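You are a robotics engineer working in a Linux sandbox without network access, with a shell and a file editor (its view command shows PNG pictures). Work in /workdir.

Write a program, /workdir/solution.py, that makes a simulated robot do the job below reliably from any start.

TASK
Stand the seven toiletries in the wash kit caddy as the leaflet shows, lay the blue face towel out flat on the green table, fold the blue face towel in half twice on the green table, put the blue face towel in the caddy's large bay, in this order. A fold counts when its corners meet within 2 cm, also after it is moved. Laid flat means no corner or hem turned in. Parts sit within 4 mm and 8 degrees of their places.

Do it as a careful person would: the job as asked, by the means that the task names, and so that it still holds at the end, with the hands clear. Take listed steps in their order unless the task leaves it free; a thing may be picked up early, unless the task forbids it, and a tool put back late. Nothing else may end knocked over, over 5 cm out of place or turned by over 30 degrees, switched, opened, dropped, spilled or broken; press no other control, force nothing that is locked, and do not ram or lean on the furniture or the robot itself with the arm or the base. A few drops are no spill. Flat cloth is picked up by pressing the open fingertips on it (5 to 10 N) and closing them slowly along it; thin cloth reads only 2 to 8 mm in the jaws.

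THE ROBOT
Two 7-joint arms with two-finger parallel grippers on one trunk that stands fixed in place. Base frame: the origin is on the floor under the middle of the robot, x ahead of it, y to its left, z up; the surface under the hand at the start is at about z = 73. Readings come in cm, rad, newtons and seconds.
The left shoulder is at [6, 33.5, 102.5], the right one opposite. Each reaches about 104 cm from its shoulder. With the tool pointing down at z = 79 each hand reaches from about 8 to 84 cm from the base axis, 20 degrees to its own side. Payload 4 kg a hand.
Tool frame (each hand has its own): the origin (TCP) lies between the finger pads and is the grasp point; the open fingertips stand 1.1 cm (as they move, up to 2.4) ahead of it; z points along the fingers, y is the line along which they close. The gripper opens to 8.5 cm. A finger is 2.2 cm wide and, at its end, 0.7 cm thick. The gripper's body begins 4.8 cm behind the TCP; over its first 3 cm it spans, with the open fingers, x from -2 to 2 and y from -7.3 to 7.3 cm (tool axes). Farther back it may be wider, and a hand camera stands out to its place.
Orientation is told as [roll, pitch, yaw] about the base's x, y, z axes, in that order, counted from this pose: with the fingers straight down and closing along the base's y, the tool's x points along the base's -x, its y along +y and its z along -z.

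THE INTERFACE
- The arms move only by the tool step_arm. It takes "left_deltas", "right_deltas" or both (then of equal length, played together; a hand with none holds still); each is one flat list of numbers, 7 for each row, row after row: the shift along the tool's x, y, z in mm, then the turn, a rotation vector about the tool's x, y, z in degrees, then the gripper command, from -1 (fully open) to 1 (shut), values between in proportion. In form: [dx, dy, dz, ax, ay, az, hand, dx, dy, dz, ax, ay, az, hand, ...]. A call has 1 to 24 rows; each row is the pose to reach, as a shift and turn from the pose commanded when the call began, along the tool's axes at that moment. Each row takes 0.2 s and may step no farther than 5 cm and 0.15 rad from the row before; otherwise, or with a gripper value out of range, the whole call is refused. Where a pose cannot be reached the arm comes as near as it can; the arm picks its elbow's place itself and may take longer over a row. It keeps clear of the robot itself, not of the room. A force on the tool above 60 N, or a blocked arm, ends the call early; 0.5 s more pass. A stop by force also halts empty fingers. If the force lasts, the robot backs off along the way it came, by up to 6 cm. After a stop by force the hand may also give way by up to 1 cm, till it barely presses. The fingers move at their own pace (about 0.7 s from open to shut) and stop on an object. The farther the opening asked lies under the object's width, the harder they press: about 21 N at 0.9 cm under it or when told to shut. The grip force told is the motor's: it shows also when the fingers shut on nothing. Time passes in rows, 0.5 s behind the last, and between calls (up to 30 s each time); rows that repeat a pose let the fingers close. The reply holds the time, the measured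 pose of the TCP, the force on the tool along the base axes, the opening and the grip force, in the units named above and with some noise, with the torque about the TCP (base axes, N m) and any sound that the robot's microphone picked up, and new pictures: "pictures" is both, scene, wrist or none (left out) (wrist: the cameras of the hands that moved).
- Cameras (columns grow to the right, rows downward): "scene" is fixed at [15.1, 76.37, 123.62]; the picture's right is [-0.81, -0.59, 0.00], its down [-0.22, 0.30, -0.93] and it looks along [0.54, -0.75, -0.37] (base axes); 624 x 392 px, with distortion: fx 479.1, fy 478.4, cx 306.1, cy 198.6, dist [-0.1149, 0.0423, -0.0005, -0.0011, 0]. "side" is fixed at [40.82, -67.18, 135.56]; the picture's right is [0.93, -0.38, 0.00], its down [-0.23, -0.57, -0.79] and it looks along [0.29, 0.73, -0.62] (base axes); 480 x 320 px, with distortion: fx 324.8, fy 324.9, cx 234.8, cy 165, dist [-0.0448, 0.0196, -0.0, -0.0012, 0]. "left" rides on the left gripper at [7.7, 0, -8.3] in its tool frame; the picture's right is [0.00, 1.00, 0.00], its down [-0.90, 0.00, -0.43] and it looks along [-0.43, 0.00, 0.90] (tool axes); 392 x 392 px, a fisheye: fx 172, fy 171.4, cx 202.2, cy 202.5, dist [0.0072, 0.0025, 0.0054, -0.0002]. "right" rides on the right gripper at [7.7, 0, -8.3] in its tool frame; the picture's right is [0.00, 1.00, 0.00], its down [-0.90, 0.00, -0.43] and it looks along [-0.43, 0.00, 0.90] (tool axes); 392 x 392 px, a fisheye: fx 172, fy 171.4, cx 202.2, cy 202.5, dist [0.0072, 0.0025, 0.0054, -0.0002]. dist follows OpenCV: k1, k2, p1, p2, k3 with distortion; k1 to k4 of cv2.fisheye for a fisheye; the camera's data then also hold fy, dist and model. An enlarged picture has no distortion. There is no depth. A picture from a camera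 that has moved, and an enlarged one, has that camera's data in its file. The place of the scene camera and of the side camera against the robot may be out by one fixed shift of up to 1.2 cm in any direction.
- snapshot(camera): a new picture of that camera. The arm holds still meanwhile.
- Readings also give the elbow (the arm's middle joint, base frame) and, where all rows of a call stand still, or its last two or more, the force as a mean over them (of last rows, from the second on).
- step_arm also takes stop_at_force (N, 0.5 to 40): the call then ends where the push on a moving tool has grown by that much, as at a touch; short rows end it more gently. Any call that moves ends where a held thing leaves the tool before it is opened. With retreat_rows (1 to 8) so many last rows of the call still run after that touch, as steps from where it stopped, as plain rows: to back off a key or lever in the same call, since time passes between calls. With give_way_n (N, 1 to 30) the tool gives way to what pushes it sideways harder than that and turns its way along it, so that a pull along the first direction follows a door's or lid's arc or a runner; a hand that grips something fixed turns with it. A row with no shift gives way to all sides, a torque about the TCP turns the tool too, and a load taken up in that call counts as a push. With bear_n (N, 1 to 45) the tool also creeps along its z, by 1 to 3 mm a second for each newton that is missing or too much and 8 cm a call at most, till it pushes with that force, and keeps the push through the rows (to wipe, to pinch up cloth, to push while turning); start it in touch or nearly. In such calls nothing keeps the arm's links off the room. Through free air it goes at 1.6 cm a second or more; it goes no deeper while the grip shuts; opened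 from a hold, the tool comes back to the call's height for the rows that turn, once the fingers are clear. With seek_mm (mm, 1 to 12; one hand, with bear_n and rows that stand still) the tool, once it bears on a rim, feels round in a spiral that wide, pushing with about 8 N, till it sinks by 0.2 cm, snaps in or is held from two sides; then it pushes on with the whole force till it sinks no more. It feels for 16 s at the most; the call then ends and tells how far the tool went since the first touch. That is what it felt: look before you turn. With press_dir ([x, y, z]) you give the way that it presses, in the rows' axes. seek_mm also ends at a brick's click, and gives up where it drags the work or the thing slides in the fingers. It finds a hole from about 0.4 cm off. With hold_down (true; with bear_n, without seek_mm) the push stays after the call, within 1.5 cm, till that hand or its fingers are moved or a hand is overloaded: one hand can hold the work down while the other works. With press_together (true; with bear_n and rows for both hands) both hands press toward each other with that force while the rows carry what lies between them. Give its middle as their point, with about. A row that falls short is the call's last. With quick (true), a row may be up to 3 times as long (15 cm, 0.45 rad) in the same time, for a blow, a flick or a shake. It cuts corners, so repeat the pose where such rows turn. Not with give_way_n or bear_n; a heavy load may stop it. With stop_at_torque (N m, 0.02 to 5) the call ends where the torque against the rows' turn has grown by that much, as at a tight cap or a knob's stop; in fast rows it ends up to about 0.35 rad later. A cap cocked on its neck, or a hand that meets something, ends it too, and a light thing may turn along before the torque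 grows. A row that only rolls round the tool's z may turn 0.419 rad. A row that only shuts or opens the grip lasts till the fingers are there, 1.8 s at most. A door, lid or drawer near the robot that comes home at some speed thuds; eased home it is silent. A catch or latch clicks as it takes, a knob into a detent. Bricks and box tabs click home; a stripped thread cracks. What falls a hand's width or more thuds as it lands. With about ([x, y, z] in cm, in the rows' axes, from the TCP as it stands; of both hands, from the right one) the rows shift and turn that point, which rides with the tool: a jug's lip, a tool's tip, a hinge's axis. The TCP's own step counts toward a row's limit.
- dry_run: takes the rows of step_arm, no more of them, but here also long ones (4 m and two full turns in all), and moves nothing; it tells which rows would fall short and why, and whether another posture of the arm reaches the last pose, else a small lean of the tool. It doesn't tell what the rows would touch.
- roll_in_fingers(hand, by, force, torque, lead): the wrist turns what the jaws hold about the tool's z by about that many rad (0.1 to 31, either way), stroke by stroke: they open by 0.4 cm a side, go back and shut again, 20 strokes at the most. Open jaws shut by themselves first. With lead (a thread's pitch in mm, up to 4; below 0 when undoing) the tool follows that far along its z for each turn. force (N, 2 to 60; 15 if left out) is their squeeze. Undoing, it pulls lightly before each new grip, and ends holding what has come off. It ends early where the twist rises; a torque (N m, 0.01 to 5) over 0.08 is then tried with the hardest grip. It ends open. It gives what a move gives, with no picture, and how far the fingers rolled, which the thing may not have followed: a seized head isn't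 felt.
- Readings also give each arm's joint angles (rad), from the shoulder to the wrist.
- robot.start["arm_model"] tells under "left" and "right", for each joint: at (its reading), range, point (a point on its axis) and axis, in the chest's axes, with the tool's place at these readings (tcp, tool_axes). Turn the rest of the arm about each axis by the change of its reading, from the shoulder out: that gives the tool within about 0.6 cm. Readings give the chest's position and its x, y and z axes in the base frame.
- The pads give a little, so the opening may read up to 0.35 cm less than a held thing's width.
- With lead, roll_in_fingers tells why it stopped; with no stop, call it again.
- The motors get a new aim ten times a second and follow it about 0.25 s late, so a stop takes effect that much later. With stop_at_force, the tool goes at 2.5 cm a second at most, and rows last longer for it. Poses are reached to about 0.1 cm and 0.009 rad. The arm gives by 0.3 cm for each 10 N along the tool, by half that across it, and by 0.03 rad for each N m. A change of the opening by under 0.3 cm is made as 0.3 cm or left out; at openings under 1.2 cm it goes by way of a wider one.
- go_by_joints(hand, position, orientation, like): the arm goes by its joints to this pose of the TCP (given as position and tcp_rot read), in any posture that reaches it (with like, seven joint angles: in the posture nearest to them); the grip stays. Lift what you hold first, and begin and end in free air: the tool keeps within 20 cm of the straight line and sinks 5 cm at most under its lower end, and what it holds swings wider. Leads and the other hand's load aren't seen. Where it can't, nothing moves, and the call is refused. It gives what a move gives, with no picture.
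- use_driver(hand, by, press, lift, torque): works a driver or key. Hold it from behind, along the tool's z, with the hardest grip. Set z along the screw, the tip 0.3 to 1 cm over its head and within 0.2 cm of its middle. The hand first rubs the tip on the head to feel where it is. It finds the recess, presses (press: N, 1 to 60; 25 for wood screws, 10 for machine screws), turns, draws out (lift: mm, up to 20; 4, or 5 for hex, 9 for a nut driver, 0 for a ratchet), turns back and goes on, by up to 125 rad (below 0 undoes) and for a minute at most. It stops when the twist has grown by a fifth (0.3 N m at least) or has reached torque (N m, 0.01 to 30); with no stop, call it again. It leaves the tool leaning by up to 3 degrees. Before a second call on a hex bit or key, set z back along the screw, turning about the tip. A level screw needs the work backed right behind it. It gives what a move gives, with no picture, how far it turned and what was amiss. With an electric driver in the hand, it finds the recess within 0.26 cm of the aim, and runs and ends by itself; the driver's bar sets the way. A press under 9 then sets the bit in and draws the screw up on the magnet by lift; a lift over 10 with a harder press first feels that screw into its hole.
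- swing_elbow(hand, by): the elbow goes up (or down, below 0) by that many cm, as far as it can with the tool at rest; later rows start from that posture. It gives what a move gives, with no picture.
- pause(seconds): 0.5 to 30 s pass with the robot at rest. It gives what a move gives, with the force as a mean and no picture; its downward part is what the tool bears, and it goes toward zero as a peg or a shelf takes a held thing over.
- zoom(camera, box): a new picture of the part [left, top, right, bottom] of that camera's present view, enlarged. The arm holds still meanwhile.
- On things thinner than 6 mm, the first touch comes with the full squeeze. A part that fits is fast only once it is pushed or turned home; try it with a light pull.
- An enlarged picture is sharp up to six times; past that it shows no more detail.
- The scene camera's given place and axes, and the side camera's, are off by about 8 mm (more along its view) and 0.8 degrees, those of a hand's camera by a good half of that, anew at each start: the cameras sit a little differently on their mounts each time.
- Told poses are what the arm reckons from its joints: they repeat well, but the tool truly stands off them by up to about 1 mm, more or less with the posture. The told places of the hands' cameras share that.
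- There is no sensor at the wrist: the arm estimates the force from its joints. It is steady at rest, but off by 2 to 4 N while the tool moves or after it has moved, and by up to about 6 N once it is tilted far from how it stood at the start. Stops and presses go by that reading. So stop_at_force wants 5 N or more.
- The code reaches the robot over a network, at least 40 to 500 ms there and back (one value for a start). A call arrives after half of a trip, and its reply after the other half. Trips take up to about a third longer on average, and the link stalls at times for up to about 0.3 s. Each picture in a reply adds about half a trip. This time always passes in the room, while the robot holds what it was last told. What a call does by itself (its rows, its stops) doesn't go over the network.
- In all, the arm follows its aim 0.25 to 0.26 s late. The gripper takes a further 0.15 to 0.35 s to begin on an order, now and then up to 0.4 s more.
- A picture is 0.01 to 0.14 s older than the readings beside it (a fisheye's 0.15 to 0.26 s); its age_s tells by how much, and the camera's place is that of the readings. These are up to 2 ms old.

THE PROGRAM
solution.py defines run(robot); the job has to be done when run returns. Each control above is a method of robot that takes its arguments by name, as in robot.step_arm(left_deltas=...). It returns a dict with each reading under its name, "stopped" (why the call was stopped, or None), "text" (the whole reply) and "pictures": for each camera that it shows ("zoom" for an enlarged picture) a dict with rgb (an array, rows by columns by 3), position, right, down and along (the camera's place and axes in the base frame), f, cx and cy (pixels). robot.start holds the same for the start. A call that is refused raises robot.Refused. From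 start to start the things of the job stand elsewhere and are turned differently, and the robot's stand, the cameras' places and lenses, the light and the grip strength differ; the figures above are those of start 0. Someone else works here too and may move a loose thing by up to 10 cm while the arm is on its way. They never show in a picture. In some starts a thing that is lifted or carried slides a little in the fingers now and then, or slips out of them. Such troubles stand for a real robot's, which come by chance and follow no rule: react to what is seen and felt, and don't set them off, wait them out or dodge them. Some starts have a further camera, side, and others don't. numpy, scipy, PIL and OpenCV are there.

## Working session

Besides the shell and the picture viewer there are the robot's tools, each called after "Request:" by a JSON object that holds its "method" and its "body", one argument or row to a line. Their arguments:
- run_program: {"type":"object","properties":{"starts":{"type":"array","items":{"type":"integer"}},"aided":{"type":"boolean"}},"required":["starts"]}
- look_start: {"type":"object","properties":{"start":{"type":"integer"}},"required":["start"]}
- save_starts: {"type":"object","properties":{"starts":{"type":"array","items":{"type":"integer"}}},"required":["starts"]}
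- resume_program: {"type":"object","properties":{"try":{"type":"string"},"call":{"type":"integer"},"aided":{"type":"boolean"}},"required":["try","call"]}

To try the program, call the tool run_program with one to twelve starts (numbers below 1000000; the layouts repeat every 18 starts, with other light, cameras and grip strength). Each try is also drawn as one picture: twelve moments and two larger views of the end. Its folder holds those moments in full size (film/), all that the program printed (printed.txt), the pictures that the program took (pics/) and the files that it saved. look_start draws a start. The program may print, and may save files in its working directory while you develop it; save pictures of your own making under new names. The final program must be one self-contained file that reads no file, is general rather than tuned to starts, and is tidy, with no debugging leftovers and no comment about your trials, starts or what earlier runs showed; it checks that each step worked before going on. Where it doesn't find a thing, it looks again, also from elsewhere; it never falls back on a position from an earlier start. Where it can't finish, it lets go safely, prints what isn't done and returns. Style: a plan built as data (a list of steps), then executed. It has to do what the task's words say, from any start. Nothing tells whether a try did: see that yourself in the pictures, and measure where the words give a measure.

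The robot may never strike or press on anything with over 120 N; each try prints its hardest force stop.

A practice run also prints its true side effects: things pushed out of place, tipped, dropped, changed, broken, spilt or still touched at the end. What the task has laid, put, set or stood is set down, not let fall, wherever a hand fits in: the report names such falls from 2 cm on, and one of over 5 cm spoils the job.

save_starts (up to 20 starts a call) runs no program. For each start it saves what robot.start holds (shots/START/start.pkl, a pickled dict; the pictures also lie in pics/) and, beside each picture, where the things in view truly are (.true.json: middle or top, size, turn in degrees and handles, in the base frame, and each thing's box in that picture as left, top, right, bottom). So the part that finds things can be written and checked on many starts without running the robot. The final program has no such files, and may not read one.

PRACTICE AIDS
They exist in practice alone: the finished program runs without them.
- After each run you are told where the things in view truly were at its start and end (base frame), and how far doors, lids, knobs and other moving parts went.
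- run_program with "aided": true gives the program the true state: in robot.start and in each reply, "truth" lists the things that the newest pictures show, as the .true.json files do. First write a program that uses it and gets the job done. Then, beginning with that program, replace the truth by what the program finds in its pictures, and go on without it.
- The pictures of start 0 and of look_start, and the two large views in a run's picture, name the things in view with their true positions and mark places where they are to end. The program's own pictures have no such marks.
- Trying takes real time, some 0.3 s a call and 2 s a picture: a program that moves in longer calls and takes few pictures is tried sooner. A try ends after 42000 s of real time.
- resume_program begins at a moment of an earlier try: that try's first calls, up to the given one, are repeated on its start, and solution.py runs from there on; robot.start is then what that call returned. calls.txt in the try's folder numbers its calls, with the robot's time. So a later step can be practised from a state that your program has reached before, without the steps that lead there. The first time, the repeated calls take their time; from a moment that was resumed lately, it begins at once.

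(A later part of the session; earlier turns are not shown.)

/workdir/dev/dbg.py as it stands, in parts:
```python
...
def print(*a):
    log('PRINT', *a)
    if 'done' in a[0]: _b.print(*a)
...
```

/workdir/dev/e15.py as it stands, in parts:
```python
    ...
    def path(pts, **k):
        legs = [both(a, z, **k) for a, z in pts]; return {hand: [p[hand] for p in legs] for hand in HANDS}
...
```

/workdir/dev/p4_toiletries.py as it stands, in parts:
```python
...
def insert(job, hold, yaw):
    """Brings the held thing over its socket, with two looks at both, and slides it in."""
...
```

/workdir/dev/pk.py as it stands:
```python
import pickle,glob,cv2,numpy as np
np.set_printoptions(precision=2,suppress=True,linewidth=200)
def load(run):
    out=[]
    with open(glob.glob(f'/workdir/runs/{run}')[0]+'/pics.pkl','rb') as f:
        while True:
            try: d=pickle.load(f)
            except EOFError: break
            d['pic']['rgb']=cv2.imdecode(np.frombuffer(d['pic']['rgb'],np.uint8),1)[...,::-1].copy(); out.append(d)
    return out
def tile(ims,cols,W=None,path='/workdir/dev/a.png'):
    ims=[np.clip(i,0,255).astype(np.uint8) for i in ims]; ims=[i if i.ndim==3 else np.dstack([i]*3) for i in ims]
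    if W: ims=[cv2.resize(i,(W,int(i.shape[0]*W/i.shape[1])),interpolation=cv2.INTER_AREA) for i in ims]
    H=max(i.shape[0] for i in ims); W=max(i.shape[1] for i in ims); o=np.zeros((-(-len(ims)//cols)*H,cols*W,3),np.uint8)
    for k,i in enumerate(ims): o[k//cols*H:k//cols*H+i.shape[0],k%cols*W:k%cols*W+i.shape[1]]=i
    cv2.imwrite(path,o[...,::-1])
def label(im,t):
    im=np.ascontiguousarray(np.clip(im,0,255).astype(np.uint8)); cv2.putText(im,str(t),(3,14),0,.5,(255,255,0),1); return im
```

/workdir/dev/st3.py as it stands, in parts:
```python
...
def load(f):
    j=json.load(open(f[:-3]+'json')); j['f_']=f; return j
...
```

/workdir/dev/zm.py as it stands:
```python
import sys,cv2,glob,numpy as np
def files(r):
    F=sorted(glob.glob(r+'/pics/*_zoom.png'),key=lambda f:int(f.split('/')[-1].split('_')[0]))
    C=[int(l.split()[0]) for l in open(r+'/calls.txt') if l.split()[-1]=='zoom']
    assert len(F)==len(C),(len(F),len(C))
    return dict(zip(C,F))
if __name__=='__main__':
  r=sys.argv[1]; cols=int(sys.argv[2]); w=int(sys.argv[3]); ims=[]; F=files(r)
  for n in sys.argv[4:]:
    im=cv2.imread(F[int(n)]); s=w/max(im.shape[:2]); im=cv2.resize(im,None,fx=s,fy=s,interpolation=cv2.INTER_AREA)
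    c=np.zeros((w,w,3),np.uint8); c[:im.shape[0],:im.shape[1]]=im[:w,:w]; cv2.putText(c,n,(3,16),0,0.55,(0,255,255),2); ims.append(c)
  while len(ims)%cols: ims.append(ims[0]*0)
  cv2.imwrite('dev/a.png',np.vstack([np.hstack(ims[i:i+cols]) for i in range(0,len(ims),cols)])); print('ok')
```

```bash
cd /workdir && cat dev/p3_things.py
```

```text
# ---------------------------------------------------------------- the things of the job

TABLE = 73.0
FLOOR = TABLE + 0.4
RIM = TABLE + 2.4
CAP = 1.4
CADDY_SIZE = (28.2, 19.8)
BAY_MIDDLE, BAY_SIZE = (4.8, 0.0), (17.4, 18.6)
TABLE_GREEN = np.array([0.76, 1.0, 0.89])
COLOURS = {  # hue, how far it may differ, least saturation
    "green": (140, 22, 0.45), "pink": (322, 22, 0.18), "blue": (217, 11, 0.55), "orange": (32, 16, 0.45),
    "purple": (260, 24, 0.25), "red": (2, 16, 0.42), "towel": (200, 14, 0.38), "table": (144, 38, 0.15)}


class Toiletry:
    """A bottle or a box. Its own axes: x along its width, z up from the middle of its foot."""

    def __init__(self, name, colour, size, socket):
        self.name, self.colour, self.size, self.socket = name, colour, np.array(size), socket
        self.height = size[2]
        self.round = name.endswith("bottle")
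        self.top_colour = "white" if self.round else colour
        self.foot, self.axes = None, np.eye(3)
        self.likely, self.patches, self.blocked, self.stowed = [], [], [], False

    def blocked_at(self, yaw):
        """How often the fingers were stopped on their way round it at about this yaw."""
        return sum(abs(wrapped(yaw - tried)) < 0.8 for tried in self.blocked)

    def has_fallen(self):
        return self.axes[2, 2] < 0.98

    def middle(self):
        return self.foot + self.axes[:, 2] * self.height / 2

    def level_side(self):
        """Which of its own x and y lies level, when it has fallen over."""
        return int(np.abs(self.axes[2, :2]).argmin())

    def lying_width(self):
        return self.size[0 if self.round else self.level_side()]

    def section(self, z, scale=1.0, play=0.0):
        if self.round:
            return ring([0.0, 0.0, z], scale * self.size[0] / 2 + play)
        return rectangle([0.0, 0.0, z], scale * self.size[:2] + 2 * play)

    def top(self):
        return self.section(self.height, 0.745) if self.round else self.section(self.height, play=-0.02)

    def outline(self, eye):
        """Its clear edges, seen from a point above and beside it, in its own axes."""
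        def facing(section):
            return ((eye - section[:, 0]) * np.cross(section[:, 1], UP)).sum(1) > 0

        base, front = self.section(0.03), facing(self.section(0.0))
        edges = [self.top(), base[front], base[front]]
        if self.round:
            edges.append(self.section(self.height - CAP, 0.75)[front])
        for index in np.flatnonzero(front != np.roll(front, 1)):
            low = (base[index - 1, 0] + base[index, 0]) / 2
            if not self.round:
                low[:2] = np.sign(low[:2]) * self.size[:2] / 2
            edges.append(stroke(low, low + UP * (self.height - 3.0), 12))
        return np.vstack(edges)

    def face(self, eye):
        """Points all over the side that is turned toward a point, in its own axes."""
        heights = np.arange(0.25, self.height - 0.3, 0.1)
        across, z = (grid.ravel() for grid in np.meshgrid(np.linspace(-1, 1, 17), heights))
        if self.round:
            radius = self.size[0] / 2 * np.interp(self.height - z, [CAP, CAP + 0.5, CAP + 1.3], [0.74, 0.88, 1.0])
            return np.vstack([radius * heading(angle_of(eye) + 0.85 * across), z]).T
        front = np.eye(2)[np.abs(eye[:2]).argmax()] * np.sign(eye[:2])
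        return np.column_stack([(front + 0.8 * np.outer(across, left_of(front))) * self.size[:2] / 2, z])

    def hull(self):
        """Points all round it, where it now is."""
        rounds = [self.section(z)[:, 0] for z in np.linspace(0.0, self.height, 7)]
        if not self.round:
            rounds.append(block([0, 0, self.height / 2], self.size / 2))
        return np.vstack(rounds) @ self.axes.T + self.foot

    def skin(self):
        """Points on the edges of its coloured part, in its own axes."""
        if self.round:
            rings = ((0.0, 0.88), (0.4, 0.96), (self.height - CAP - 1.3, 0.96), (self.height - CAP - 0.1, 0.54))
            return np.vstack([self.section(z, scale)[::2, 0] for z, scale in rings])
        grid = lattice((0.25, 0.5, 0.25), (2, 1, 2))
        return (grid[(np.abs(grid) == 0.5).sum(1) > 1] + 0.5 * UP) * self.size

    def stand(self, xy, yaw=0.0, z=TABLE):
        self.foot, self.axes = np.array([xy[0], xy[1], z]), turned([0.0, 0.0, yaw])

    def set_middle(self, middle, axes):
        self.foot, self.axes = middle - axes[:, 2] * self.height / 2, axes


def lying_axes(yaw, side):
    """The axes of a thing that lies flat with its top toward yaw, and with its x (side 0) or its y level."""
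    along = np.append(heading(yaw), 0.0)
    return np.column_stack([UP, np.cross(along, UP), along] if side else [np.cross(UP, along), UP, along])


def leaflet():
    """The toiletries in the leaflet's order, each with its socket in the caddy's axes."""
    return [Toiletry("shampoo bottle", "green", (2.8, 2.8, 8.8), (-6.9, 6.6)),
            Toiletry("cologne bottle", "pink", (2.8, 2.8, 8.8), (-6.9, 2.1)),
            Toiletry("mouthwash bottle", "blue", (3.3, 3.3, 7.8), (-6.9, -2.4)),
            Toiletry("lotion bottle", "orange", (2.4, 2.4, 8.0), (-6.9, -6.8)),
            Toiletry("soap box", "purple", (5.0, 2.2, 7.2), (-12.1, 5.6)),
            Toiletry("talc box", "white", (3.8, 2.2, 7.6), (-12.1, -6.0)),
            Toiletry("toothpaste box", "red", (3.0, 2.4, 10.5), (-12.1, -0.6))]


class Caddy:
    """Its own axes: x from the sockets toward the large bay, the origin in its middle."""

    def __init__(self, toiletries):
        self.toiletries = toiletries
        self.place, self.known = np.zeros(3), False

    def set_at(self, place):
        """Notes a new place for it and for what stands in it."""
        self.place, self.known = place, True
        for thing in self.toiletries:
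            if thing.stowed:
                thing.stand(self.at(thing.socket), place[2] + np.pi / 2, FLOOR)

    def at(self, spot, z=RIM):
        return np.append(self.place[:2] + turned([0, 0, self.place[2]])[:2, :2] @ spot, z)

    def own(self, points):
        return (np.asarray(points)[..., :2] - self.place[:2]) @ turned([0, 0, self.place[2]])[:2, :2]

    def covers(self, points, margin=0.0):
        return (np.abs(self.own(points)) < np.array(CADDY_SIZE) / 2 + margin).all(-1)

    def in_bay(self, points, margin=0.0):
        return (np.abs(self.own(points) - BAY_MIDDLE) < np.array(BAY_SIZE) / 2 + margin).all(-1)

    def levels(self, xy):
        """The heights at which a thing might rest there."""
        return [FLOOR] if self.in_bay(xy) else [RIM, FLOOR] if self.covers(xy) else [TABLE]

    def hull(self):
        """Points all over its deck and the tops of its walls."""
        spots = lattice(np.array(CADDY_SIZE) / 96, (48, 48))
        spots = spots[(np.abs(spots - BAY_MIDDLE) > np.array(BAY_SIZE) / 2 - 0.1).any(1)]
        return spots[::3] @ turned([0, 0, self.place[2]]).T[:2] + self.at((0.0, 0.0))

    def sockets(self, toiletries):
        return [reverse(placed(thing.section(0.0, play=0.09), [*thing.socket, 0.0], turned([0, 0, np.pi / 2])))
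                for thing in toiletries]

    def edges(self):
        """The rims of the empty sockets and of the deck round them."""
        near, far, half = -CADDY_SIZE[0] / 2, BAY_MIDDLE[0] - BAY_SIZE[0] / 2, CADDY_SIZE[1] / 2
        deck = rectangle([(near + far) / 2, 0.0, 0.0], (far - near, 2 * half), 16, 1.0)
        return np.vstack([deck, *self.sockets(thing for thing in self.toiletries if not thing.stowed)])

    def creases(self):
        """Its sockets, and the upper and lower edges of its walls, each as the points at its ends."""
        frames = [block([*middle, 0.0], [size[0] / 2, size[1] / 2, 0.0])[[0, 2, 6, 4, 0]] - depth * UP
                  for middle, size, deep in (((0, 0), CADDY_SIZE, 2.4), (BAY_MIDDLE, BAY_SIZE, 2.0))
                  for depth in (0, deep)]
        parts = [frame[k:k + 2] for frame in frames for k in range(4)]
        parts += [rim[:, 0] for rim in self.sockets(self.toiletries)]
        return [part @ turned([0, 0, self.place[2]]).T + self.at((0.0, 0.0)) for part in parts]

    def laid(self, outline, place=None):
        x, y, yaw = self.place if place is None else place
        return placed(outline, [x, y, RIM], turned([0.0, 0.0, yaw]))

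    def stencil(self, yaw, cell):
        """How the caddy looks from above: light, with darker sockets, on a dark ground."""
        half = int(19 / cell)
        image = np.zeros((2 * half + 1,) * 2, np.float32)
        shapes = [(rectangle([0, 0, 0], CADDY_SIZE, spare=0.0), 1.0),
                  *((socket, 0.0) for socket in self.sockets(self.toiletries))]
        for outline, value in shapes:
            cells = self.laid(outline, (0.0, 0.0, yaw))[:, 0, 1::-1] / cell + half
            cv2.fillPoly(image, [np.int32(np.round(cells * 16))], value, shift=4)
        return image


class Chart:
    """A level grid of places, rows along x and columns along y."""

    def __init__(self, low, high, cell):
        self.low, self.cell = np.array(low, float), cell
        self.xy = np.dstack(np.meshgrid(*(np.arange(a, b, cell) for a, b in zip(low, high)), indexing="ij"))

    def at(self, z):
        return np.dstack([self.xy, np.full(self.xy.shape[:2], z)])

    def paint(self, view, z, image=None):
        """What a view shows on this grid at a height, and where it shows anything."""
        points = self.at(z)
        pixels, local = view.project(points), (points - view.place) @ view.axes
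        above_fingers = local[..., 1] < 0.16 * local[..., 2]
        return view.sample(pixels, image), view.shows(pixels) & above_fingers

    def blurred(self, image, radius):
        return cv2.GaussianBlur(np.float32(image), (0, 0), radius / self.cell)

    def grown(self, mask, by):
        """The mask, grown or (below 0) shrunk by so much."""
        if by < 0:
            return ~self.grown(~mask, -by)
        return cv2.distanceTransform(np.uint8(~mask), cv2.DIST_L2, 5) * self.cell <= by

    def value(self, image, xy):
        """The image's values at places."""
        return ndimage.map_coordinates(np.float32(image), np.moveaxis((xy - self.low) / self.cell, -1, 0), order=1)

    def peaks(self, scores, count, apart):
        scores = scores.copy()
        for _ in range(count):
            index = np.unravel_index(scores.argmax(), scores.shape)
            yield self.xy[index], float(scores[index])
            scores[np.linalg.norm(self.xy - self.xy[index], axis=2) < apart] = -np.inf


class Palette:
    """Tells colours apart, with the camera's cast taken out by the green of the table."""

    def __init__(self, table_colour=TABLE_GREEN):
        self.gain = np.float32(TABLE_GREEN * table_colour[1] / table_colour)

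    def match(self, view, colour):
        """An image that tells, from 0 to 1, where the view has that colour."""
        rgb = cv2.GaussianBlur(np.float32(view.rgb), (0, 0), 0.6)
        burnt_out, glaring = np.clip((rgb.min(2, keepdims=True) - 215) / 30, 0, 1), rgb.max(2) > 240
        rgb = rgb * (self.gain + burnt_out * (1 - self.gain)) / 255
        hue, saturation, value = np.moveaxis(cv2.cvtColor(rgb, cv2.COLOR_RGB2HSV), -1, 0)
        if colour == "white":
            bright = np.clip(1.1 * np.median(value), 0.3, 0.45)
            return np.clip((0.2 - saturation) / 0.06, 0, 1) * np.clip((value - bright) / 0.12, 0, 1)
        middle, width, least = COLOURS[colour]
        return (np.clip(3 - 3 * np.abs(wrapped(hue - middle, 360)) / (1.2 * width + 18 * glaring), 0, 1)
                * np.clip((saturation - least) / 0.1 + 0.5, 0, 1) * (value > 0.12))


def spot_caddy(caddy, view):
    """The caddy's rough place in a wide picture, and how well it matches."""
    chart = Chart((10, -75), (105, 45), 0.3)
    colours, seen = chart.paint(view, RIM)
    light = colours.min(2)
    light = np.where(seen, light, np.median(light[seen])).astype(np.float32)
    light = chart.blurred(light, 0.2) - 0.8 * chart.blurred(light, 2.5)
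    best = (-1.0, None)
    for yaw in np.arange(-np.pi, np.pi, 0.04):
        stencil = caddy.stencil(yaw, chart.cell)
        stencil = chart.blurred(stencil, 0.2) - 0.8 * chart.blurred(stencil, 2.5)
        _, score, _, (column, row) = cv2.minMaxLoc(cv2.matchTemplate(light, stencil, cv2.TM_CCOEFF_NORMED))
        if score > best[0]:
            best = (score, np.append(chart.xy[row + len(stencil) // 2, column + len(stencil) // 2], yaw))
    return best[1], best[0]


def standing_scores(thing, views, chart, palette):
    """For each place, how much the views look as if the thing stood there."""
    tops, bodies, shadows, counts = [], [], [], []
    radius = 0.37 * thing.size[0] if thing.round else 0.5 * thing.size[1]
    for view in views:
        colour = palette.match(view, thing.colour)
        top, seen = chart.paint(view, TABLE + thing.height, palette.match(view, thing.top_colour))
        tops.append(seen * (chart.blurred(top, 0.6 * radius) - 0.7 * chart.blurred(top, 1.2 * thing.size[0])))
        column = [chart.paint(view, TABLE + z, colour)[0] for z in np.linspace(1, thing.height - 1.5, 4)]
        bodies.append(seen * chart.blurred(np.mean(column, 0), 0.5 * thing.size[1]))
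        shadows.append(np.where(seen, top, 1.0))
        counts.append(seen)
    count = np.maximum(np.sum(counts, 0), 1.5)
    common = chart.blurred(np.min(shadows, 0) * np.any(counts, 0), 1.2)
    around = np.max([np.roll(common, np.round(5.5 * heading(angle) / chart.cell).astype(int), (0, 1))
                     for angle in np.arange(0, 2 * np.pi, 0.5)], 0)
    return np.maximum(np.sum(tops, 0) / count, 0) * np.sqrt(np.sum(bodies, 0) / count) * (1 - 0.85 * around)


def colour_scores(colour, views, chart, palette):
    """For each place, how much the views agree that something of a colour lies there."""
    colours, seen = zip(*(chart.paint(view, TABLE + 1.8, palette.match(view, colour)) for view in views))
    return chart.blurred(np.sum(np.multiply(colours, seen), 0) / np.maximum(np.sum(seen, 0), 1.5), 1.0)


def edges_in(chart, view, z, width):
    """From 0 to 1, where on a chart a view shows steps of colour that stand out from its grain."""
    colours = chart.blurred(chart.paint(view, z)[0], chart.cell)
    slope = np.linalg.norm(np.gradient(colours, axis=(0, 1)), axis=(0, 3))
    return chart.blurred(np.clip((slope - 2 * np.median(slope)) / 8.0, 0, 1), width)


def best_placing(chart, border, yaws, rate):
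    """Tries all places and yaws of a figure. rate(mean) scores them by mean(image, the figure's points).

    Returns the best x, y and yaw, and all that `rate` gives there; its first item is the score.
    """
    half, best = int(border / chart.cell), None
    rows, columns = np.array(chart.xy.shape[:2]) - 2 * half
    for yaw in yaws:
        def mean(image, points):
            cells = np.round(points[:, :2] @ turned([0, 0, yaw])[:2, :2].T / chart.cell).astype(int) + half
            return np.mean([image[a:a + rows, b:b + columns] for a, b in cells], 0)

        rated = np.array(rate(mean))
        row, column = np.unravel_index(rated[0].argmax(), (rows, columns))
        if best is None or rated[0, row, column] > best[1][0]:
            best = np.append(chart.xy[row + half, column + half], yaw), rated[:, row, column]
    return best


def search_pose(costs_of, middle, axes, spread, count, flip=1):
    """A random search, by ever smaller steps, for the pose of least cost: that cost, its middle and its axes."""
    chance = np.random.default_rng(0)
    middles, turns = np.broadcast_to(middle, (count, 3)), np.broadcast_to(axes, (count, 3, 3))
    for step in np.geomspace(spread, 0.02, 36):
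        middles = middles + chance.normal(size=(count, 3)) * step
        turns = turned(chance.normal(size=(count, 3)) * step * 0.4) @ turns
        costs = costs_of(middles, turns)
        fittest = np.argsort(costs)[:count // 5].repeat(5)
        middles, turns = middles[fittest], turns[fittest]
        turns[1::5] *= flip
    return costs.min(), middles[0], turns[0]


def edge_merit(views, face, placings):
    """How clearly the views show all four sides of a rectangle, for many placings of it."""
    sides = np.sort([np.mean([sharpness(view, edge, points) for view in views], 0)
                     for edge, points in zip(np.split(face, 4), np.split(placings, 4, 1))], 0)
    return np.tensordot([0.3, 0.3, 0.2, 0.2], sides, 1)


def fit_pale(thing, views, xy, search):
    """Fits a pale box that lies or leans near a place by the edges of its upper face; the first view is from above.

    Returns its middle and axes, or None.
    """
    rough, fits = [], []
    for side, yaw in itertools.product((0, 1), np.arange(0, np.pi, 0.06)):
        face = rectangle([0.0, 0.0, thing.size[1 - side] / 2], (thing.height, thing.size[side]), 8, 0.4)
        face = placed(face, np.zeros(3), lying_axes(0.0, side).T)
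        middles = lattice((0.2, 0.2, 0.0), (5 * search, 5 * search, 0)) + [*xy, FLOOR + thing.size[1 - side] / 2]
        laid = placed(face, middles.mean(0), lying_axes(yaw, side))
        merits = edge_merit(views[:1], laid, (laid[:, 0] - middles.mean(0)) + middles[:, None])
        rough.append((merits.max(), face, middles[merits.argmax()], lying_axes(yaw, side)))
    for _, face, middle, axes in sorted(rough, key=lambda each: -each[0])[:8]:
        def costs_of(middles, turns):
            points = face[:, 0] @ np.swapaxes(turns, 1, 2) + middles[:, None]
            astray = np.maximum(np.linalg.norm(middles - middle - UP, axis=1) - 2.0, 0)
            return astray - edge_merit(views, placed(face, middle, axes), points)

        fits.append(search_pose(costs_of, middle, axes, 0.6, 400))
    cost, middle, axes = min(fits, key=lambda fit: fit[0])
    log('fit_pale',np.round([f[0] for f in fits],2),middle,axes[:,2])  #DBG
    return (middle, axes) if cost < -0.54 else None


def patch_in(view, palette, colour, xy):
    """The pixels of the largest patch of a colour round a place, and their size there."""
    scale = (np.append(xy, RIM) - view.place) @ view.axes[:, 2] / view.focal[0]
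    near = view.covered_by([block([*xy, RIM + 2.5], [6.5, 6.5, 5.0])])
    mask = ndimage.binary_opening(palette.match(view, colour) * near > 0.45)
    mask &= largest(ndimage.binary_dilation(mask, iterations=int(0.5 / scale) + 1))
    return np.argwhere(mask)[:, ::-1], scale


def fit_fallen(thing, views, palette, xy):
    """Fits a coloured thing, in any pose near a place, to how far its colour reaches all ways in several views.

    Returns its middle and axes, or None.
    """
    ways, skin, reaches = heading(np.arange(20) * np.pi / 10), thing.skin(), []
    for view in views:
        pixels, scale = patch_in(view, palette, thing.colour, xy)
        if len(pixels) * scale ** 2 > 2.0:
            reaches.append((view, (pixels @ ways).max(0) + 0.5, scale))
    if len(reaches) < 2:
        return None
    centre = skin.mean(0)

    def costs_of(middles, turns):
        points = (skin - centre) @ np.swapaxes(turns, 1, 2) + middles[:, None]
        misses = np.hstack([((view.project(points) @ ways).max(1) - reach) * scale for view, reach, scale in reaches])
        return np.log1p(np.abs(misses) / 0.2).mean(1) + 0.3 * np.maximum(TABLE - points[..., 2].min(1), 0)

    any_turns = turned(np.random.default_rng(1).normal(size=(900, 3)) * 3)
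    cost, middle, axes = search_pose(costs_of, np.append(xy, RIM + 1.0), any_turns, 1.0, 900, flip=(1, -1, -1))
    log('fit_fallen',thing.name,middle,axes[:,2],round(cost,3))  #DBG
    if thing.round:
        level = unit(np.cross(UP, axes[:, 2]))
        axes = np.column_stack([level, np.cross(axes[:, 2], level), axes[:, 2]])
    return (middle + axes[:, 2] * (thing.height / 2 - centre[2]), axes) if cost < 1.0 else None


def band_at_foot(thing, view):
    """How much darker a view shows a box's face at its foot, where its dark band belongs, than farther up."""
    toward_eye = np.sign((view.place - thing.foot) @ thing.axes[:, 1])

    def light(low, high):
        points = [(x * thing.size[0], toward_eye * thing.size[1] / 2, z)
                  for x in np.linspace(-0.42, 0.42, 9) for z in np.linspace(low, high, 5)]
        return np.log(np.median(view.sample(view.project(np.array(points) @ thing.axes.T + thing.foot)).max(1)) + 10)

    facing = abs(unit(view.place - thing.middle()) @ thing.axes[:, 1])
    return (light(2.1, 2.9) - light(0.25, 0.9)) * facing


def fit_standing(thing, view, palette, xy, z=TABLE, search=2.5):
    """Fits the thing's top near a place. Returns x, y and yaw, or None if it does not stand there.

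    A box whose whole top fits is known by its size, also where glare or shade hides its colour.
    """
    chart = Chart(np.array(xy) - search - 4, np.array(xy) + search + 4, 0.06)
    edges, rim = edges_in(chart, view, z + thing.height, 0.08), thing.top()[:, 0]
    lid = chart.paint(view, z + thing.height, palette.match(view, thing.top_colour))[0]
    rough, _ = best_placing(
        chart, 4.0, [0.0] if thing.round else np.arange(0, np.pi, 0.06),
        lambda mean: [mean(edges, rim) + mean(lid - edges, 0.6 * rim) - 0.3 * mean(lid, 1.25 * rim)])
    found, share = fit_outlines(
        lambda p: [(view, placed(thing.top(), [p[0], p[1], z], turned([0, 0, p[2]])))],
        rough, (0.2, 0.12), spread=(1, 1, 0.01 if thing.round else 1))
    log('fit_standing',thing.name,found,round(share,2))  #DBG
    if share > 0.9 and not thing.round:
        return found
    fits = share > (0.33 if thing.round else 0.6)
    return found if fits and shows_colours(thing, view, palette, [*found[:2], z], found[2]) else None


def shows_colours(thing, view, palette, foot, yaw):
    """Whether the view has the thing's colours where it would stand."""
    def share(points, colour):
        return view.sample(view.project(points @ turned([0, 0, yaw]).T + foot), palette.match(view, colour)).mean()

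    body = np.vstack([thing.section(thing.height - depth, 0.93)[:, 0] for depth in (2.7, 4.0)])
    log('colours',round(share(thing.top()[:, 0] * [0.7, 0.7, 1], thing.top_colour),2),round(share(body, thing.colour),2))  #DBG
    return (share(thing.top()[:, 0] * [0.7, 0.7, 1], thing.top_colour) > 0.65
            and (not thing.round or share(body, thing.colour) > 0.06))


def still_stands(thing, view, palette):
    """Whether a close view shows the thing's top where it was measured."""
    top = placed(thing.top(), thing.foot, thing.axes)
    _, share = fit_outlines(lambda p: [(view, placed(top, [*p, 0.0], np.eye(3)))], (0, 0), (0.3, 0.12), spread=(1, 1))
    inside = (top[:, 0] + top[:, 0].mean(0)) / 2
    log('still',round(share,2),view.sample(view.project(inside), palette.match(view, "table")).mean())  #DBG
    return share > 0.38 and view.sample(view.project(inside), palette.match(view, "table")).mean() < 0.6


def fit_gripped(thing, view):
    """The foot of a thing that stands between the closed fingers, as the hand's camera sees it."""
    outline = placed(thing.outline((view.place - thing.foot) @ thing.axes), thing.foot, thing.axes)
    shifts = lattice((0.02, 0.02, 0.0), (15, 15, 0))
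    scores = sharpness(view, outline, outline[:, 0] + shifts[:, None])
    return thing.foot + shifts[np.argmax(scores - 0.25 * np.linalg.norm(shifts, axis=1))]


def print_of(view, points):
    """The fine pattern, such as lettering, that a view shows at the points; scaled to unit length."""
    scale = np.linalg.norm(points.reshape(-1, 3)[0] - view.place) / view.focal[0]
    image = np.sqrt(np.float32(view.rgb)).mean(2)
    image = cv2.GaussianBlur(image, (0, 0), 0.04 / scale) - cv2.GaussianBlur(image, (0, 0), 0.13 / scale)
    values = np.tanh(view.sample(view.project(points), image) / 0.5)
    return values / np.linalg.norm(values, axis=-1, keepdims=True)
```

```bash
cd /workdir && awk '$1>=130 && $1<=260 {printf "%s:%s(%s) ", $1,$4,$2}' runs/033_start412/calls.txt; echo; cat dev/rp.py; cat dev/off.py
```

```text
130:zoom(235.2) 131:step_arm(237.1) 132:pause(238.3) 133:zoom(238.5) 134:step_arm(240.2) 135:step_arm(241.3) 136:step_arm(243.5) 137:step_arm(246.8) 138:step_arm(248.1) 139:step_arm(249.8) 140:step_arm(251.0) 141:step_arm(252.1) 142:pause(253.3) 143:zoom(253.6) 144:step_arm(255.5) 145:pause(256.7) 146:zoom(257.0) 147:step_arm(258.7) 148:pause(259.9) 149:zoom(260.2) 150:step_arm(263.5) 151:step_arm(266.1) 152:pause(267.4) 153:zoom(267.6) 154:step_arm(269.3) 155:step_arm(271.7) 156:step_arm(273.6) 157:step_arm(274.5) 158:step_arm(275.5) 159:go_by_joints(285.6) 160:step_arm(286.6) 161:pause(287.8) 162:zoom(288.1) 163:step_arm(289.8) 164:pause(291.0) 165:zoom(291.3) 166:step_arm(293.4) 167:pause(294.7) 168:zoom(294.9) 169:step_arm(296.1) 170:step_arm(297.9) 171:pause(299.2) 172:zoom(299.5) 173:step_arm(302.5) 174:step_arm(304.2) 175:step_arm(306.6) 176:step_arm(308.6) 177:step_arm(311.0) 178:step_arm(312.5) 179:step_arm(313.8) 180:step_arm(315.1) 181:pause(316.4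) 182:zoom(316.7) 183:step_arm(318.4) 184:pause(319.7) 185:zoom(320.0) 186:step_arm(322.1) 187:pause(323.3) 188:zoom(323.6) 189:step_arm(324.6) 190:step_arm(326.4) 191:pause(327.6) 192:zoom(327.9) 193:step_arm(330.1) 194:pause(331.3) 195:zoom(331.6) 196:step_arm(332.8) 197:step_arm(335.0) 198:pause(336.3) 199:zoom(336.6) 200:step_arm(338.4) 201:pause(339.7) 202:zoom(339.9) 203:step_arm(342.1) 204:pause(343.3) 205:zoom(343.6) 206:step_arm(348.4) 207:pause(349.6) 208:zoom(349.9) 209:step_arm(351.6) 210:pause(352.9) 211:zoom(353.1) 212:step_arm(355.8) 213:pause(357.1) 214:zoom(357.3) 215:step_arm(358.5) 216:step_arm(360.3) 217:pause(361.5) 218:zoom(361.8) 219:step_arm(364.0) 220:pause(365.2) 221:zoom(365.4) 222:step_arm(366.6) 223:step_arm(368.1) 224:pause(369.4) 225:zoom(369.6) 226:step_arm(371.3) 227:pause(372.5) 228:zoom(372.8) 229:step_arm(374.7) 230:pause(376.0) 231:zoom(376.3) 232:step_arm(377.5) 233:step_arm(380.0) 234:pause(381.2) 235:zoom(381.5) 236:step_arm(382.9) 237:pause(384.2) 238:zoom(384.4) 239:step_arm(386.9) 240:pause(388.2) 241:zoom(388.4) 242:step_arm(391.1) 243:pause(392.4) 244:zoom(392.6) 245:step_arm(393.6) 246:step_arm(395.6) 247:pause(396.8) 248:zoom(397.0) 249:step_arm(399.3) 250:pause(400.6) 251:zoom(400.9) 252:step_arm(402.0) 253:step_arm(404.1) 254:pause(405.3) 255:zoom(405.6) 256:step_arm(407.4) 257:pause(408.7) 258:zoom(408.9) 259:step_arm(411.7) 260:pause(413.0) 
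# replays the towel vision on the pictures of unaided runs
import sys,json,types
from off import *
np.set_printoptions(precision=1,suppress=True,linewidth=200)
def loadv(f):
    j=json.load(open(f[:-3]+'json')); j['f_']=f; return j
def view(j): return View(dict(j,rgb=cv2.imread(j['f_'])[...,::-1]))
def pal(v,mid):
    ch=Chart(mid-24,mid+24,0.5); c,s=ch.paint(v,73); c=c[s]; g=(c[:,1]>c[:,0]*1.1)&(c[:,1]>c[:,2]); return Palette(np.median(c[g],0))
def stages(r):
    J=[loadv(f) for f in sorted(glob.glob(r+'/pics/*_zoom.png'),key=lambda f:int(f.split('/')[-1].split('_')[0]))]
    I=[i for i,(a,b) in enumerate(zip(J,J[1:])) if abs(a['position'][2]-104)<2 and abs(b['position'][2]-104)<2 and abs(a['position'][1]-b['position'][1]-34)<3]
    return J,I
def shape(J,i):
    a,b=J[i:i+2]; mid=(np.array(a['position'])+b['position'])[:2]/2-[2,0]; V=dict(zip(HANDS,map(view,(a,b))))
    job=types.SimpleNamespace(palettes={h:pal(v,mid) for h,v in V.items()},others=lambda:[])
    chart=Chart(mid-24,mid+24,0.08); masks,seen=zip(*(cloth_in(job,h,v,chart,73.3) for h,v in V.items()))
    job.towel=Shape(chart,largest(np.any(masks,0)&np.all(np.array(masks)|~np.array(seen),0))); job.V=V; return job
if __name__=='__main__':
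  for r in sorted(sum((glob.glob('/workdir/runs/'+a+'*') for a in sys.argv[1:]),[])):
    J,I=stages(r); job=shape(J,I[-3]); t=job.towel; out=[]; R=np.array([t.far,t.left])
    for hand,index,j in (('left',3,J[I[-2]-2]),('right',2,J[I[-2]-1])):
        c=t.outermost(index); ch=Chart(c-6,c+6,0.06); cl,se=cloth_in(job,hand,view(j),ch,73.4); out.append(R@(t.outermost(index,ch.xy[cl&se])-t.corners[index]))
    f=shape(J,I[-2]).towel
    print(r[-3:],'ang %4.1f'%np.degrees(angle_of(t.far)),'shear %4.1f'%((t.corners[0]+t.corners[1]-t.corners[2]-t.corners[3])@t.left/2),'sides',t.sides,'below L,R',*out,'F1 corners 3,2',R@(f.corners[3]-t.corners[3]),R@(f.corners[2]-t.corners[2]),'outer',R@(f.outermost(3)-t.corners[3]),R@(f.outermost(2)-t.corners[2]))
from pk import *
import pickle,time,glob,os
src=''.join(open('/workdir/dev/'+f).read() for f in sorted(os.listdir('/workdir/dev')) if f[0]=='p' and f[1].isdigit())
exec(src)
LOGGED=[]
def log(*a): LOGGED.append(a)
```

```bash
cd /workdir && python3 dev/zm.py runs/033_start412 4 320 153 162 165 168 172 182 185 188 192 195 199 202 205 208 211 214
```

```text
ok
```

View /workdir/dev/a.png

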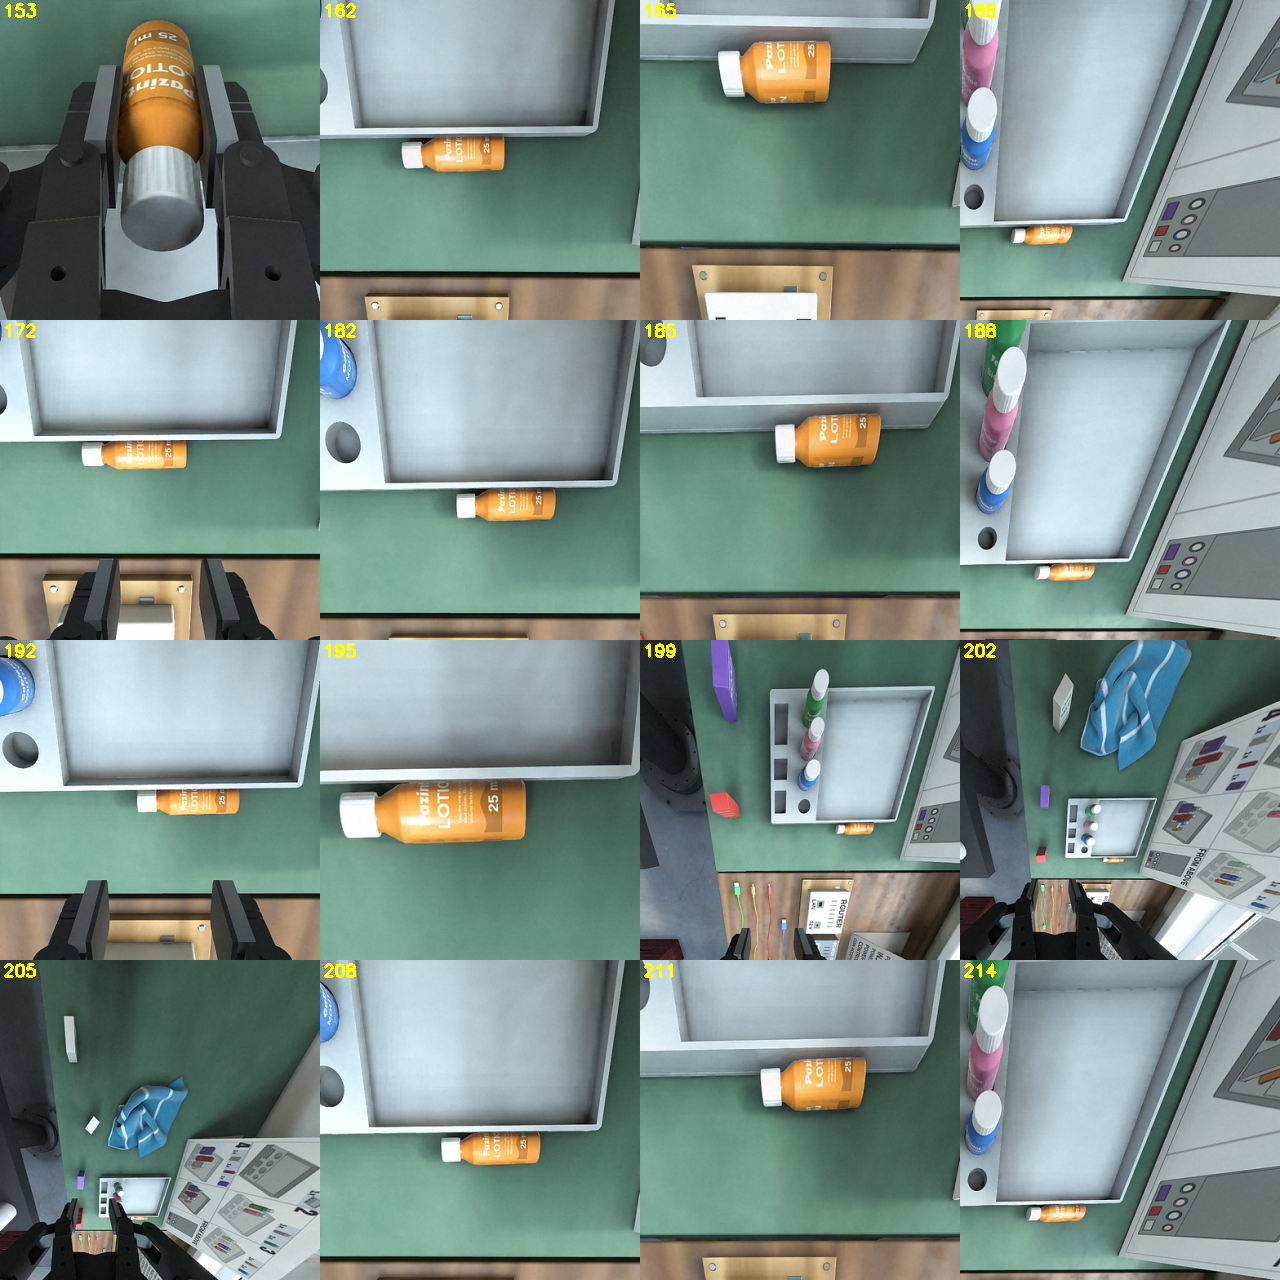

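```bash
cd /workdir && cat dev/t40.py; sed -n 1,400p dev/p1_core.py | sed -n 95,200p; cat dev/p2_edges.py | sed -n 45,96p
```

```text
import glob,re,numpy as np
np.set_printoptions(precision=2,suppress=True,linewidth=200)
def arrs(l): return [np.array(x.split(),float) for x in re.findall(r'\[([^\]]*)\]',l)]
for d in sorted(glob.glob('runs/019_*')+glob.glob('runs/024_*')+glob.glob('runs/026_*')):
    L=open(d+'/log.txt').read().split('\n')
    i=[k for k,l in enumerate(L) if l.startswith('TOWEL hang fold_across') or l.startswith('TOWEL hang fold_acr')]
    if not i: print(d,'none'); continue
    i=i[-1]; h=arrs(L[i]); co=[l for l in L[:i] if l.startswith('CORNER')][-1]; g=[l for l in L[:i] if l.startswith('GRIPS')][-1]
    b=arrs([l for l in L[:i] if l.startswith('TOWEL')][-1]); a=arrs([l for l in L[i+1:] if l.startswith('TOWEL')][0]); c=arrs(co)
    print(d[5:8],d[-3:],g[6:],'F1 L y %.1f R y %.1f'%(b[1][1]-b[3][1],b[2][1]),'c2 mv %.1f %.1f'%(h[0][1]-b[0][1],a[0][1]-h[0][1]),'meas mv %.1f err %.1f'%(c[0][1],c[1][1]),'hand %.1f'%h[5][1],'hang c0',h[1][1:],'c3',h[3][1:],'end c0 %.1f c3 %.1f'%(a[1][1],a[3][1]),'c0-hand %.1f'%(a[1][1]+a[0][1]-h[5][1]-h[0][1]))
def tips_at(pose, opening=0.0):
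    """The TCP pose that puts the fingertips where the given pose is."""
    return shifted(pose, -axes_of(pose)[:, 2] * tip_length(opening))


def tips_of(pose, opening=0.0):
    return shifted(pose, axes_of(pose)[:, 2] * tip_length(opening))


# ---------------------------------------------------------------- cameras

class View:
    """One picture with its camera; `error` is the mount's shift and turn in camera axes."""

    def __init__(self, picture, error=np.zeros(6)):
        self.picture = picture
        self.rgb = picture.get("rgb")
        axes = np.column_stack([picture["right"], picture["down"], picture["along"]])
        self.place = np.asarray(picture["position"], float) + axes @ error[:3]
        self.axes = axes @ turned(error[3:])
        self.focal = np.array([picture["f"], picture.get("fy", picture["f"])])
        self.middle = np.array([picture["cx"], picture["cy"]])

    def project(self, points):
        local = (np.asarray(points, float) - self.place) @ self.axes
        model, k = self.picture.get("model"), self.picture.get("dist")
        if model == "fisheye":
            radius = np.hypot(local[..., 0], local[..., 1]) + 1e-9
            angle = np.arctan2(radius, local[..., 2])
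            scale = angle * np.polyval([k[3], k[2], k[1], k[0], 1.0], angle ** 2) / radius
        else:
            scale = 1.0 / np.maximum(local[..., 2], 1e-3)
            if model == "radial":
                square = np.minimum((local[..., :2] ** 2).sum(-1) * scale ** 2, 2.0)
                scale = scale * (1 + k[0] * square + k[1] * square ** 2)
        return local[..., :2] * scale[..., None] * self.focal + self.middle

    def shows(self, pixels, margin=1.0):
        size = np.array(self.rgb.shape[1::-1])
        return ((pixels >= margin) & (pixels <= size - 1 - margin)).all(-1)

    @cached_property
    def slopes(self):
        """For each pixel, the products of the colour's slopes: right with right, right with down, down with down."""
        down, right = np.gradient(cv2.GaussianBlur(np.sqrt(np.float32(self.rgb)), (0, 0), 1.5), axis=(0, 1))
        return np.dstack([(right * right).sum(2), (right * down).sum(2), (down * down).sum(2)])

    def covered_by(self, bodies):
        """An image of where the bodies show, each given by points round it."""
        mask = np.zeros(self.rgb.shape[:2], np.uint8)
        for body in bodies:
            body = body[(body - self.place) @ self.axes[:, 2] > 1.0]
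            if len(body):
                cv2.fillConvexPoly(mask, cv2.convexHull(np.int32(self.project(body))), 1)
        return cv2.dilate(mask, np.ones((7, 7)))

    def mute(self, bodies):
        """Makes the slopes where known bodies show count neither for nor against an edge."""
        self.slopes[self.covered_by(bodies) > 0] = (0.04, 0.0, 0.04)

    def hides(self, bodies, points):
        return self.sample(self.project(points), self.covered_by(bodies)) > 0

    def sample(self, pixels, image=None):
        """Interpolated values of the picture, or of an image made from it."""
        image = self.rgb if image is None else image
        flat = np.clip(pixels, -9, 9999).astype(np.float32).reshape(-1, 2)
        count = len(flat)
        flat = np.resize(flat, (-(-count // 2048), 2048, 2))
        values = cv2.remap(np.asarray(image, np.float32), flat, None, cv2.INTER_LINEAR,
                           borderMode=cv2.BORDER_REPLICATE)
        return values.reshape(-1, *image.shape[2:])[:count].reshape(pixels.shape[:-1] + image.shape[2:])


# ---------------------------------------------------------------- the robot

class Arm:
    """The kinematic model of one arm, and what is known of its state."""

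    def __init__(self, hand, start):
        model = start["arm_model"][hand]
        chest, origin = np.array(start["chest axes"]).T, np.array(start["chest position"])
        self.hand, self.side = hand, SIDE[hand]
        self.home = np.array(model["at"])
        self.limits = np.array(model["range"])
        self.points = np.array(model["point"]) @ chest.T + origin
        self.hinges = np.array(model["axis"]) @ chest.T
        self.tcp = chest @ model["tcp"] + origin
        self.tool = chest @ np.array(model["tool_axes"]).T
        self.shoulder = self.points[1]
        self.pose = np.zeros(6)
        self.read(start)
        self.asked = self.opening if self.opening > 8.0 else 0.0

    def read(self, reply):
        name = self.hand + "_"
        self.joints = np.array(reply[name + "joint angles"])
        self.opening = reply[name + "grip_width"]
        self.force = np.array(reply[name + "contact_force"])
        self.axes = Rotation.from_euler("xyz", reply[name + "tcp_rot"]).as_matrix() @ DOWN
        position = reply[name + "position"]
        self.pose = pose_of(position, self.axes,
                            self.bearing(position) + self.side * (np.pi - self.joints[6]))

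    def bearing(self, place):
        return angle_of(np.asarray(place[:2]) - self.shoulder[:2])
        beside = left_of(self.across.T).T[:, None]
        colours = np.mean([view.sample(lines + k * beside) for k in (-2, -1, 0, 1, 2)], 0)
        change = np.linalg.norm(colours[:, 2:] - colours[:, :-2], axis=2)
        before = np.cumsum(np.maximum(change - 8, 0), 1)
        merit = np.minimum(change, 40 + 0.1 * change)[:, 2:-1] - 0.5 * before[:, :-3]
        rows, best = np.arange(len(points)), merit.argmax(1) + 2
        for _ in range(2):
            best = np.clip(best + (change[rows, best + 1] > change[rows, best]), 1, change.shape[1] - 2)
        low, peak, high = (change[rows, best + k] for k in (-1, 0, 1))
        offset = steps[best + 1] + np.clip(0.5 * (high - low) / np.maximum(2 * peak - low - high, 1e-6), -1, 1)
        self.pixels = pixels + offset[:, None] * self.across
        self.inside = view.shows(lines[:, 0]) & view.shows(lines[:, -1])
        self.found = self.inside & (peak > 12)

    def misses(self, view, outline):
        """How far each point of the outline lies from the traced edge."""
        return ((view.project(outline[:, 0]) - self.pixels) * self.across).sum(1) * self.scale * self.found


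def fit_outlines(scene, guess, reaches, spread=None):
    """Tunes the numbers for which scene(numbers) gives pairs of a view and an outline.

    Returns the numbers and the share of the outlines that then lies on an edge.
    """
    numbers = guess = np.array(guess, float)
    weight = 0.0 if spread is None else 0.02 / np.asarray(spread)
    for reach in reaches:
        traces = [Trace(view, outline, reach) for view, outline in scene(numbers)]

        def misses(values):
            return np.concatenate([trace.misses(*pair) for trace, pair in zip(traces, scene(values))])

        numbers = least_squares(lambda values: np.r_[misses(values), (values - guess) * weight], numbers,
                                loss="cauchy", f_scale=max(0.02, reach / 5), max_nfev=25).x
    found = np.concatenate([trace.found for trace in traces])
    inside = np.concatenate([trace.inside for trace in traces])
    near = np.abs(misses(numbers)) < np.maximum(0.06, np.concatenate([trace.scale for trace in traces]))
    return numbers, float((found & near).sum() / max(inside.sum(), 0.5 * len(inside)))


def sharpness(view, outline, placings):
    """Rates many placings of an outline's points by the steps of colour across it."""
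    along = view.project(outline[:, 0] + 0.01 * outline[:, 1]) - view.project(outline[:, 0])
    x, y = left_of(along.T) / np.linalg.norm(along, axis=1)
    steps = (view.sample(view.project(placings), view.slopes) * np.column_stack([x * x, 2 * x * y, y * y])).sum(-1)
    return (1 - 0.35 / (np.sqrt(np.abs(steps)) + 0.35)).mean(-1)


def lattice(steps, counts):
    """All combinations of up to so many steps either way."""
    rows = (step * np.arange(-count, count + 1) for step, count in zip(steps, counts))
    return np.stack(np.meshgrid(*rows), -1).reshape(-1, len(steps))
```

```bash
cd /workdir && python3 - <<'E'
import sys,json,numpy as np
sys.path.insert(0,'dev')
from zm import files
F=files('runs/033_start412')
for n,f in F.items():
    if 150<n<345:
        j=json.load(open(f[:-3]+'json')); print(n,np.round(j['position'],1),round(j['f']),end=' | ')
E
```

```text
153 [ 70.  -47.9  86.6] 540 | 162 [ 68.8 -39.5 103. ] 398 | 165 [ 68.6 -53.4  98.9] 264 | 168 [ 55.1 -39.4  99. ] 184 | 172 [ 68.8 -30.4 101. ] 439 | 182 [ 67.  -37.2 103. ] 396 | 185 [ 67.  -51.1  99. ] 266 | 188 [ 53.  -37.2  99.1] 184 | 192 [ 67.1 -28.1 100.9] 439 | 195 [ 71.4 -37.2  99. ] 648 | 199 [ 49.7 -40.1 114. ] 186 | 202 [ 44.5 -22.  114. ] 130 | 205 [ 46.8  -1.9 113.9] 130 | 208 [ 68.1 -37.  103.1] 398 | 211 [ 68.2 -51.   99. ] 268 | 214 [ 54.2 -37.1  98.9] 185 | 218 [ 68.2 -28.  100.9] 439 | 221 [ 71.1 -37.2  99. ] 647 | 225 [ 62.4 -48.7 103. ] 395 | 228 [ 62.4 -62.7  99. ] 268 | 231 [ 48.4 -48.8  99. ] 185 | 235 [ 62.3 -39.8 101.1] 438 | 238 [ 68.4 -37.4 103. ] 396 | 241 [ 68.6 -51.3  99. ] 266 | 244 [ 54.5 -37.6  98.9] 185 | 248 [ 68.5 -28.4 100.9] 439 | 251 [ 71.2 -37.2  99. ] 655 | 255 [ 54.  -31.1 114. ] 184 | 258 [ 51.7 -13.  114. ] 186 | 261 [ 53.7   7.  114. ] 130 | 264 [ 64.3 -49.6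  99.2] 658 | 271 [ 61.6 -52.2  99. ] 651 | 274 [ 60.9 -60.2  92.5] 733 | 280 [ 61.6 -52.2 103. ] 395 | 283 [ 61.5 -65.9  98.9] 264 | 286 [ 47.6 -52.2  99. ] 185 | 290 [ 61.5 -43.1 101. ] 439 | 293 [ 62.6 -50.2  99. ] 655 | 300 [ 61.4 -52.3  99. ] 636 | 303 [ 60.9 -60.2  92.6] 742 | 309 [ 61.4 -52.3 103. ] 395 | 312 [ 61.1 -66.   98.8] 264 | 315 [ 47.5 -52.3  99. ] 184 | 319 [ 61.3 -43.3 100.9] 439 | 322 [ 62.6 -50.2  99. ] 655 | 329 [ 61.3 -52.3  98.9] 643 | 332 [ 60.9 -60.3  92.5] 741 | 338 [ 61.3 -52.3 103. ] 395 | 341 [ 61.1 -66.   98.9] 264 | 344 [ 47.2 -52.3  99. ] 184 | 
```

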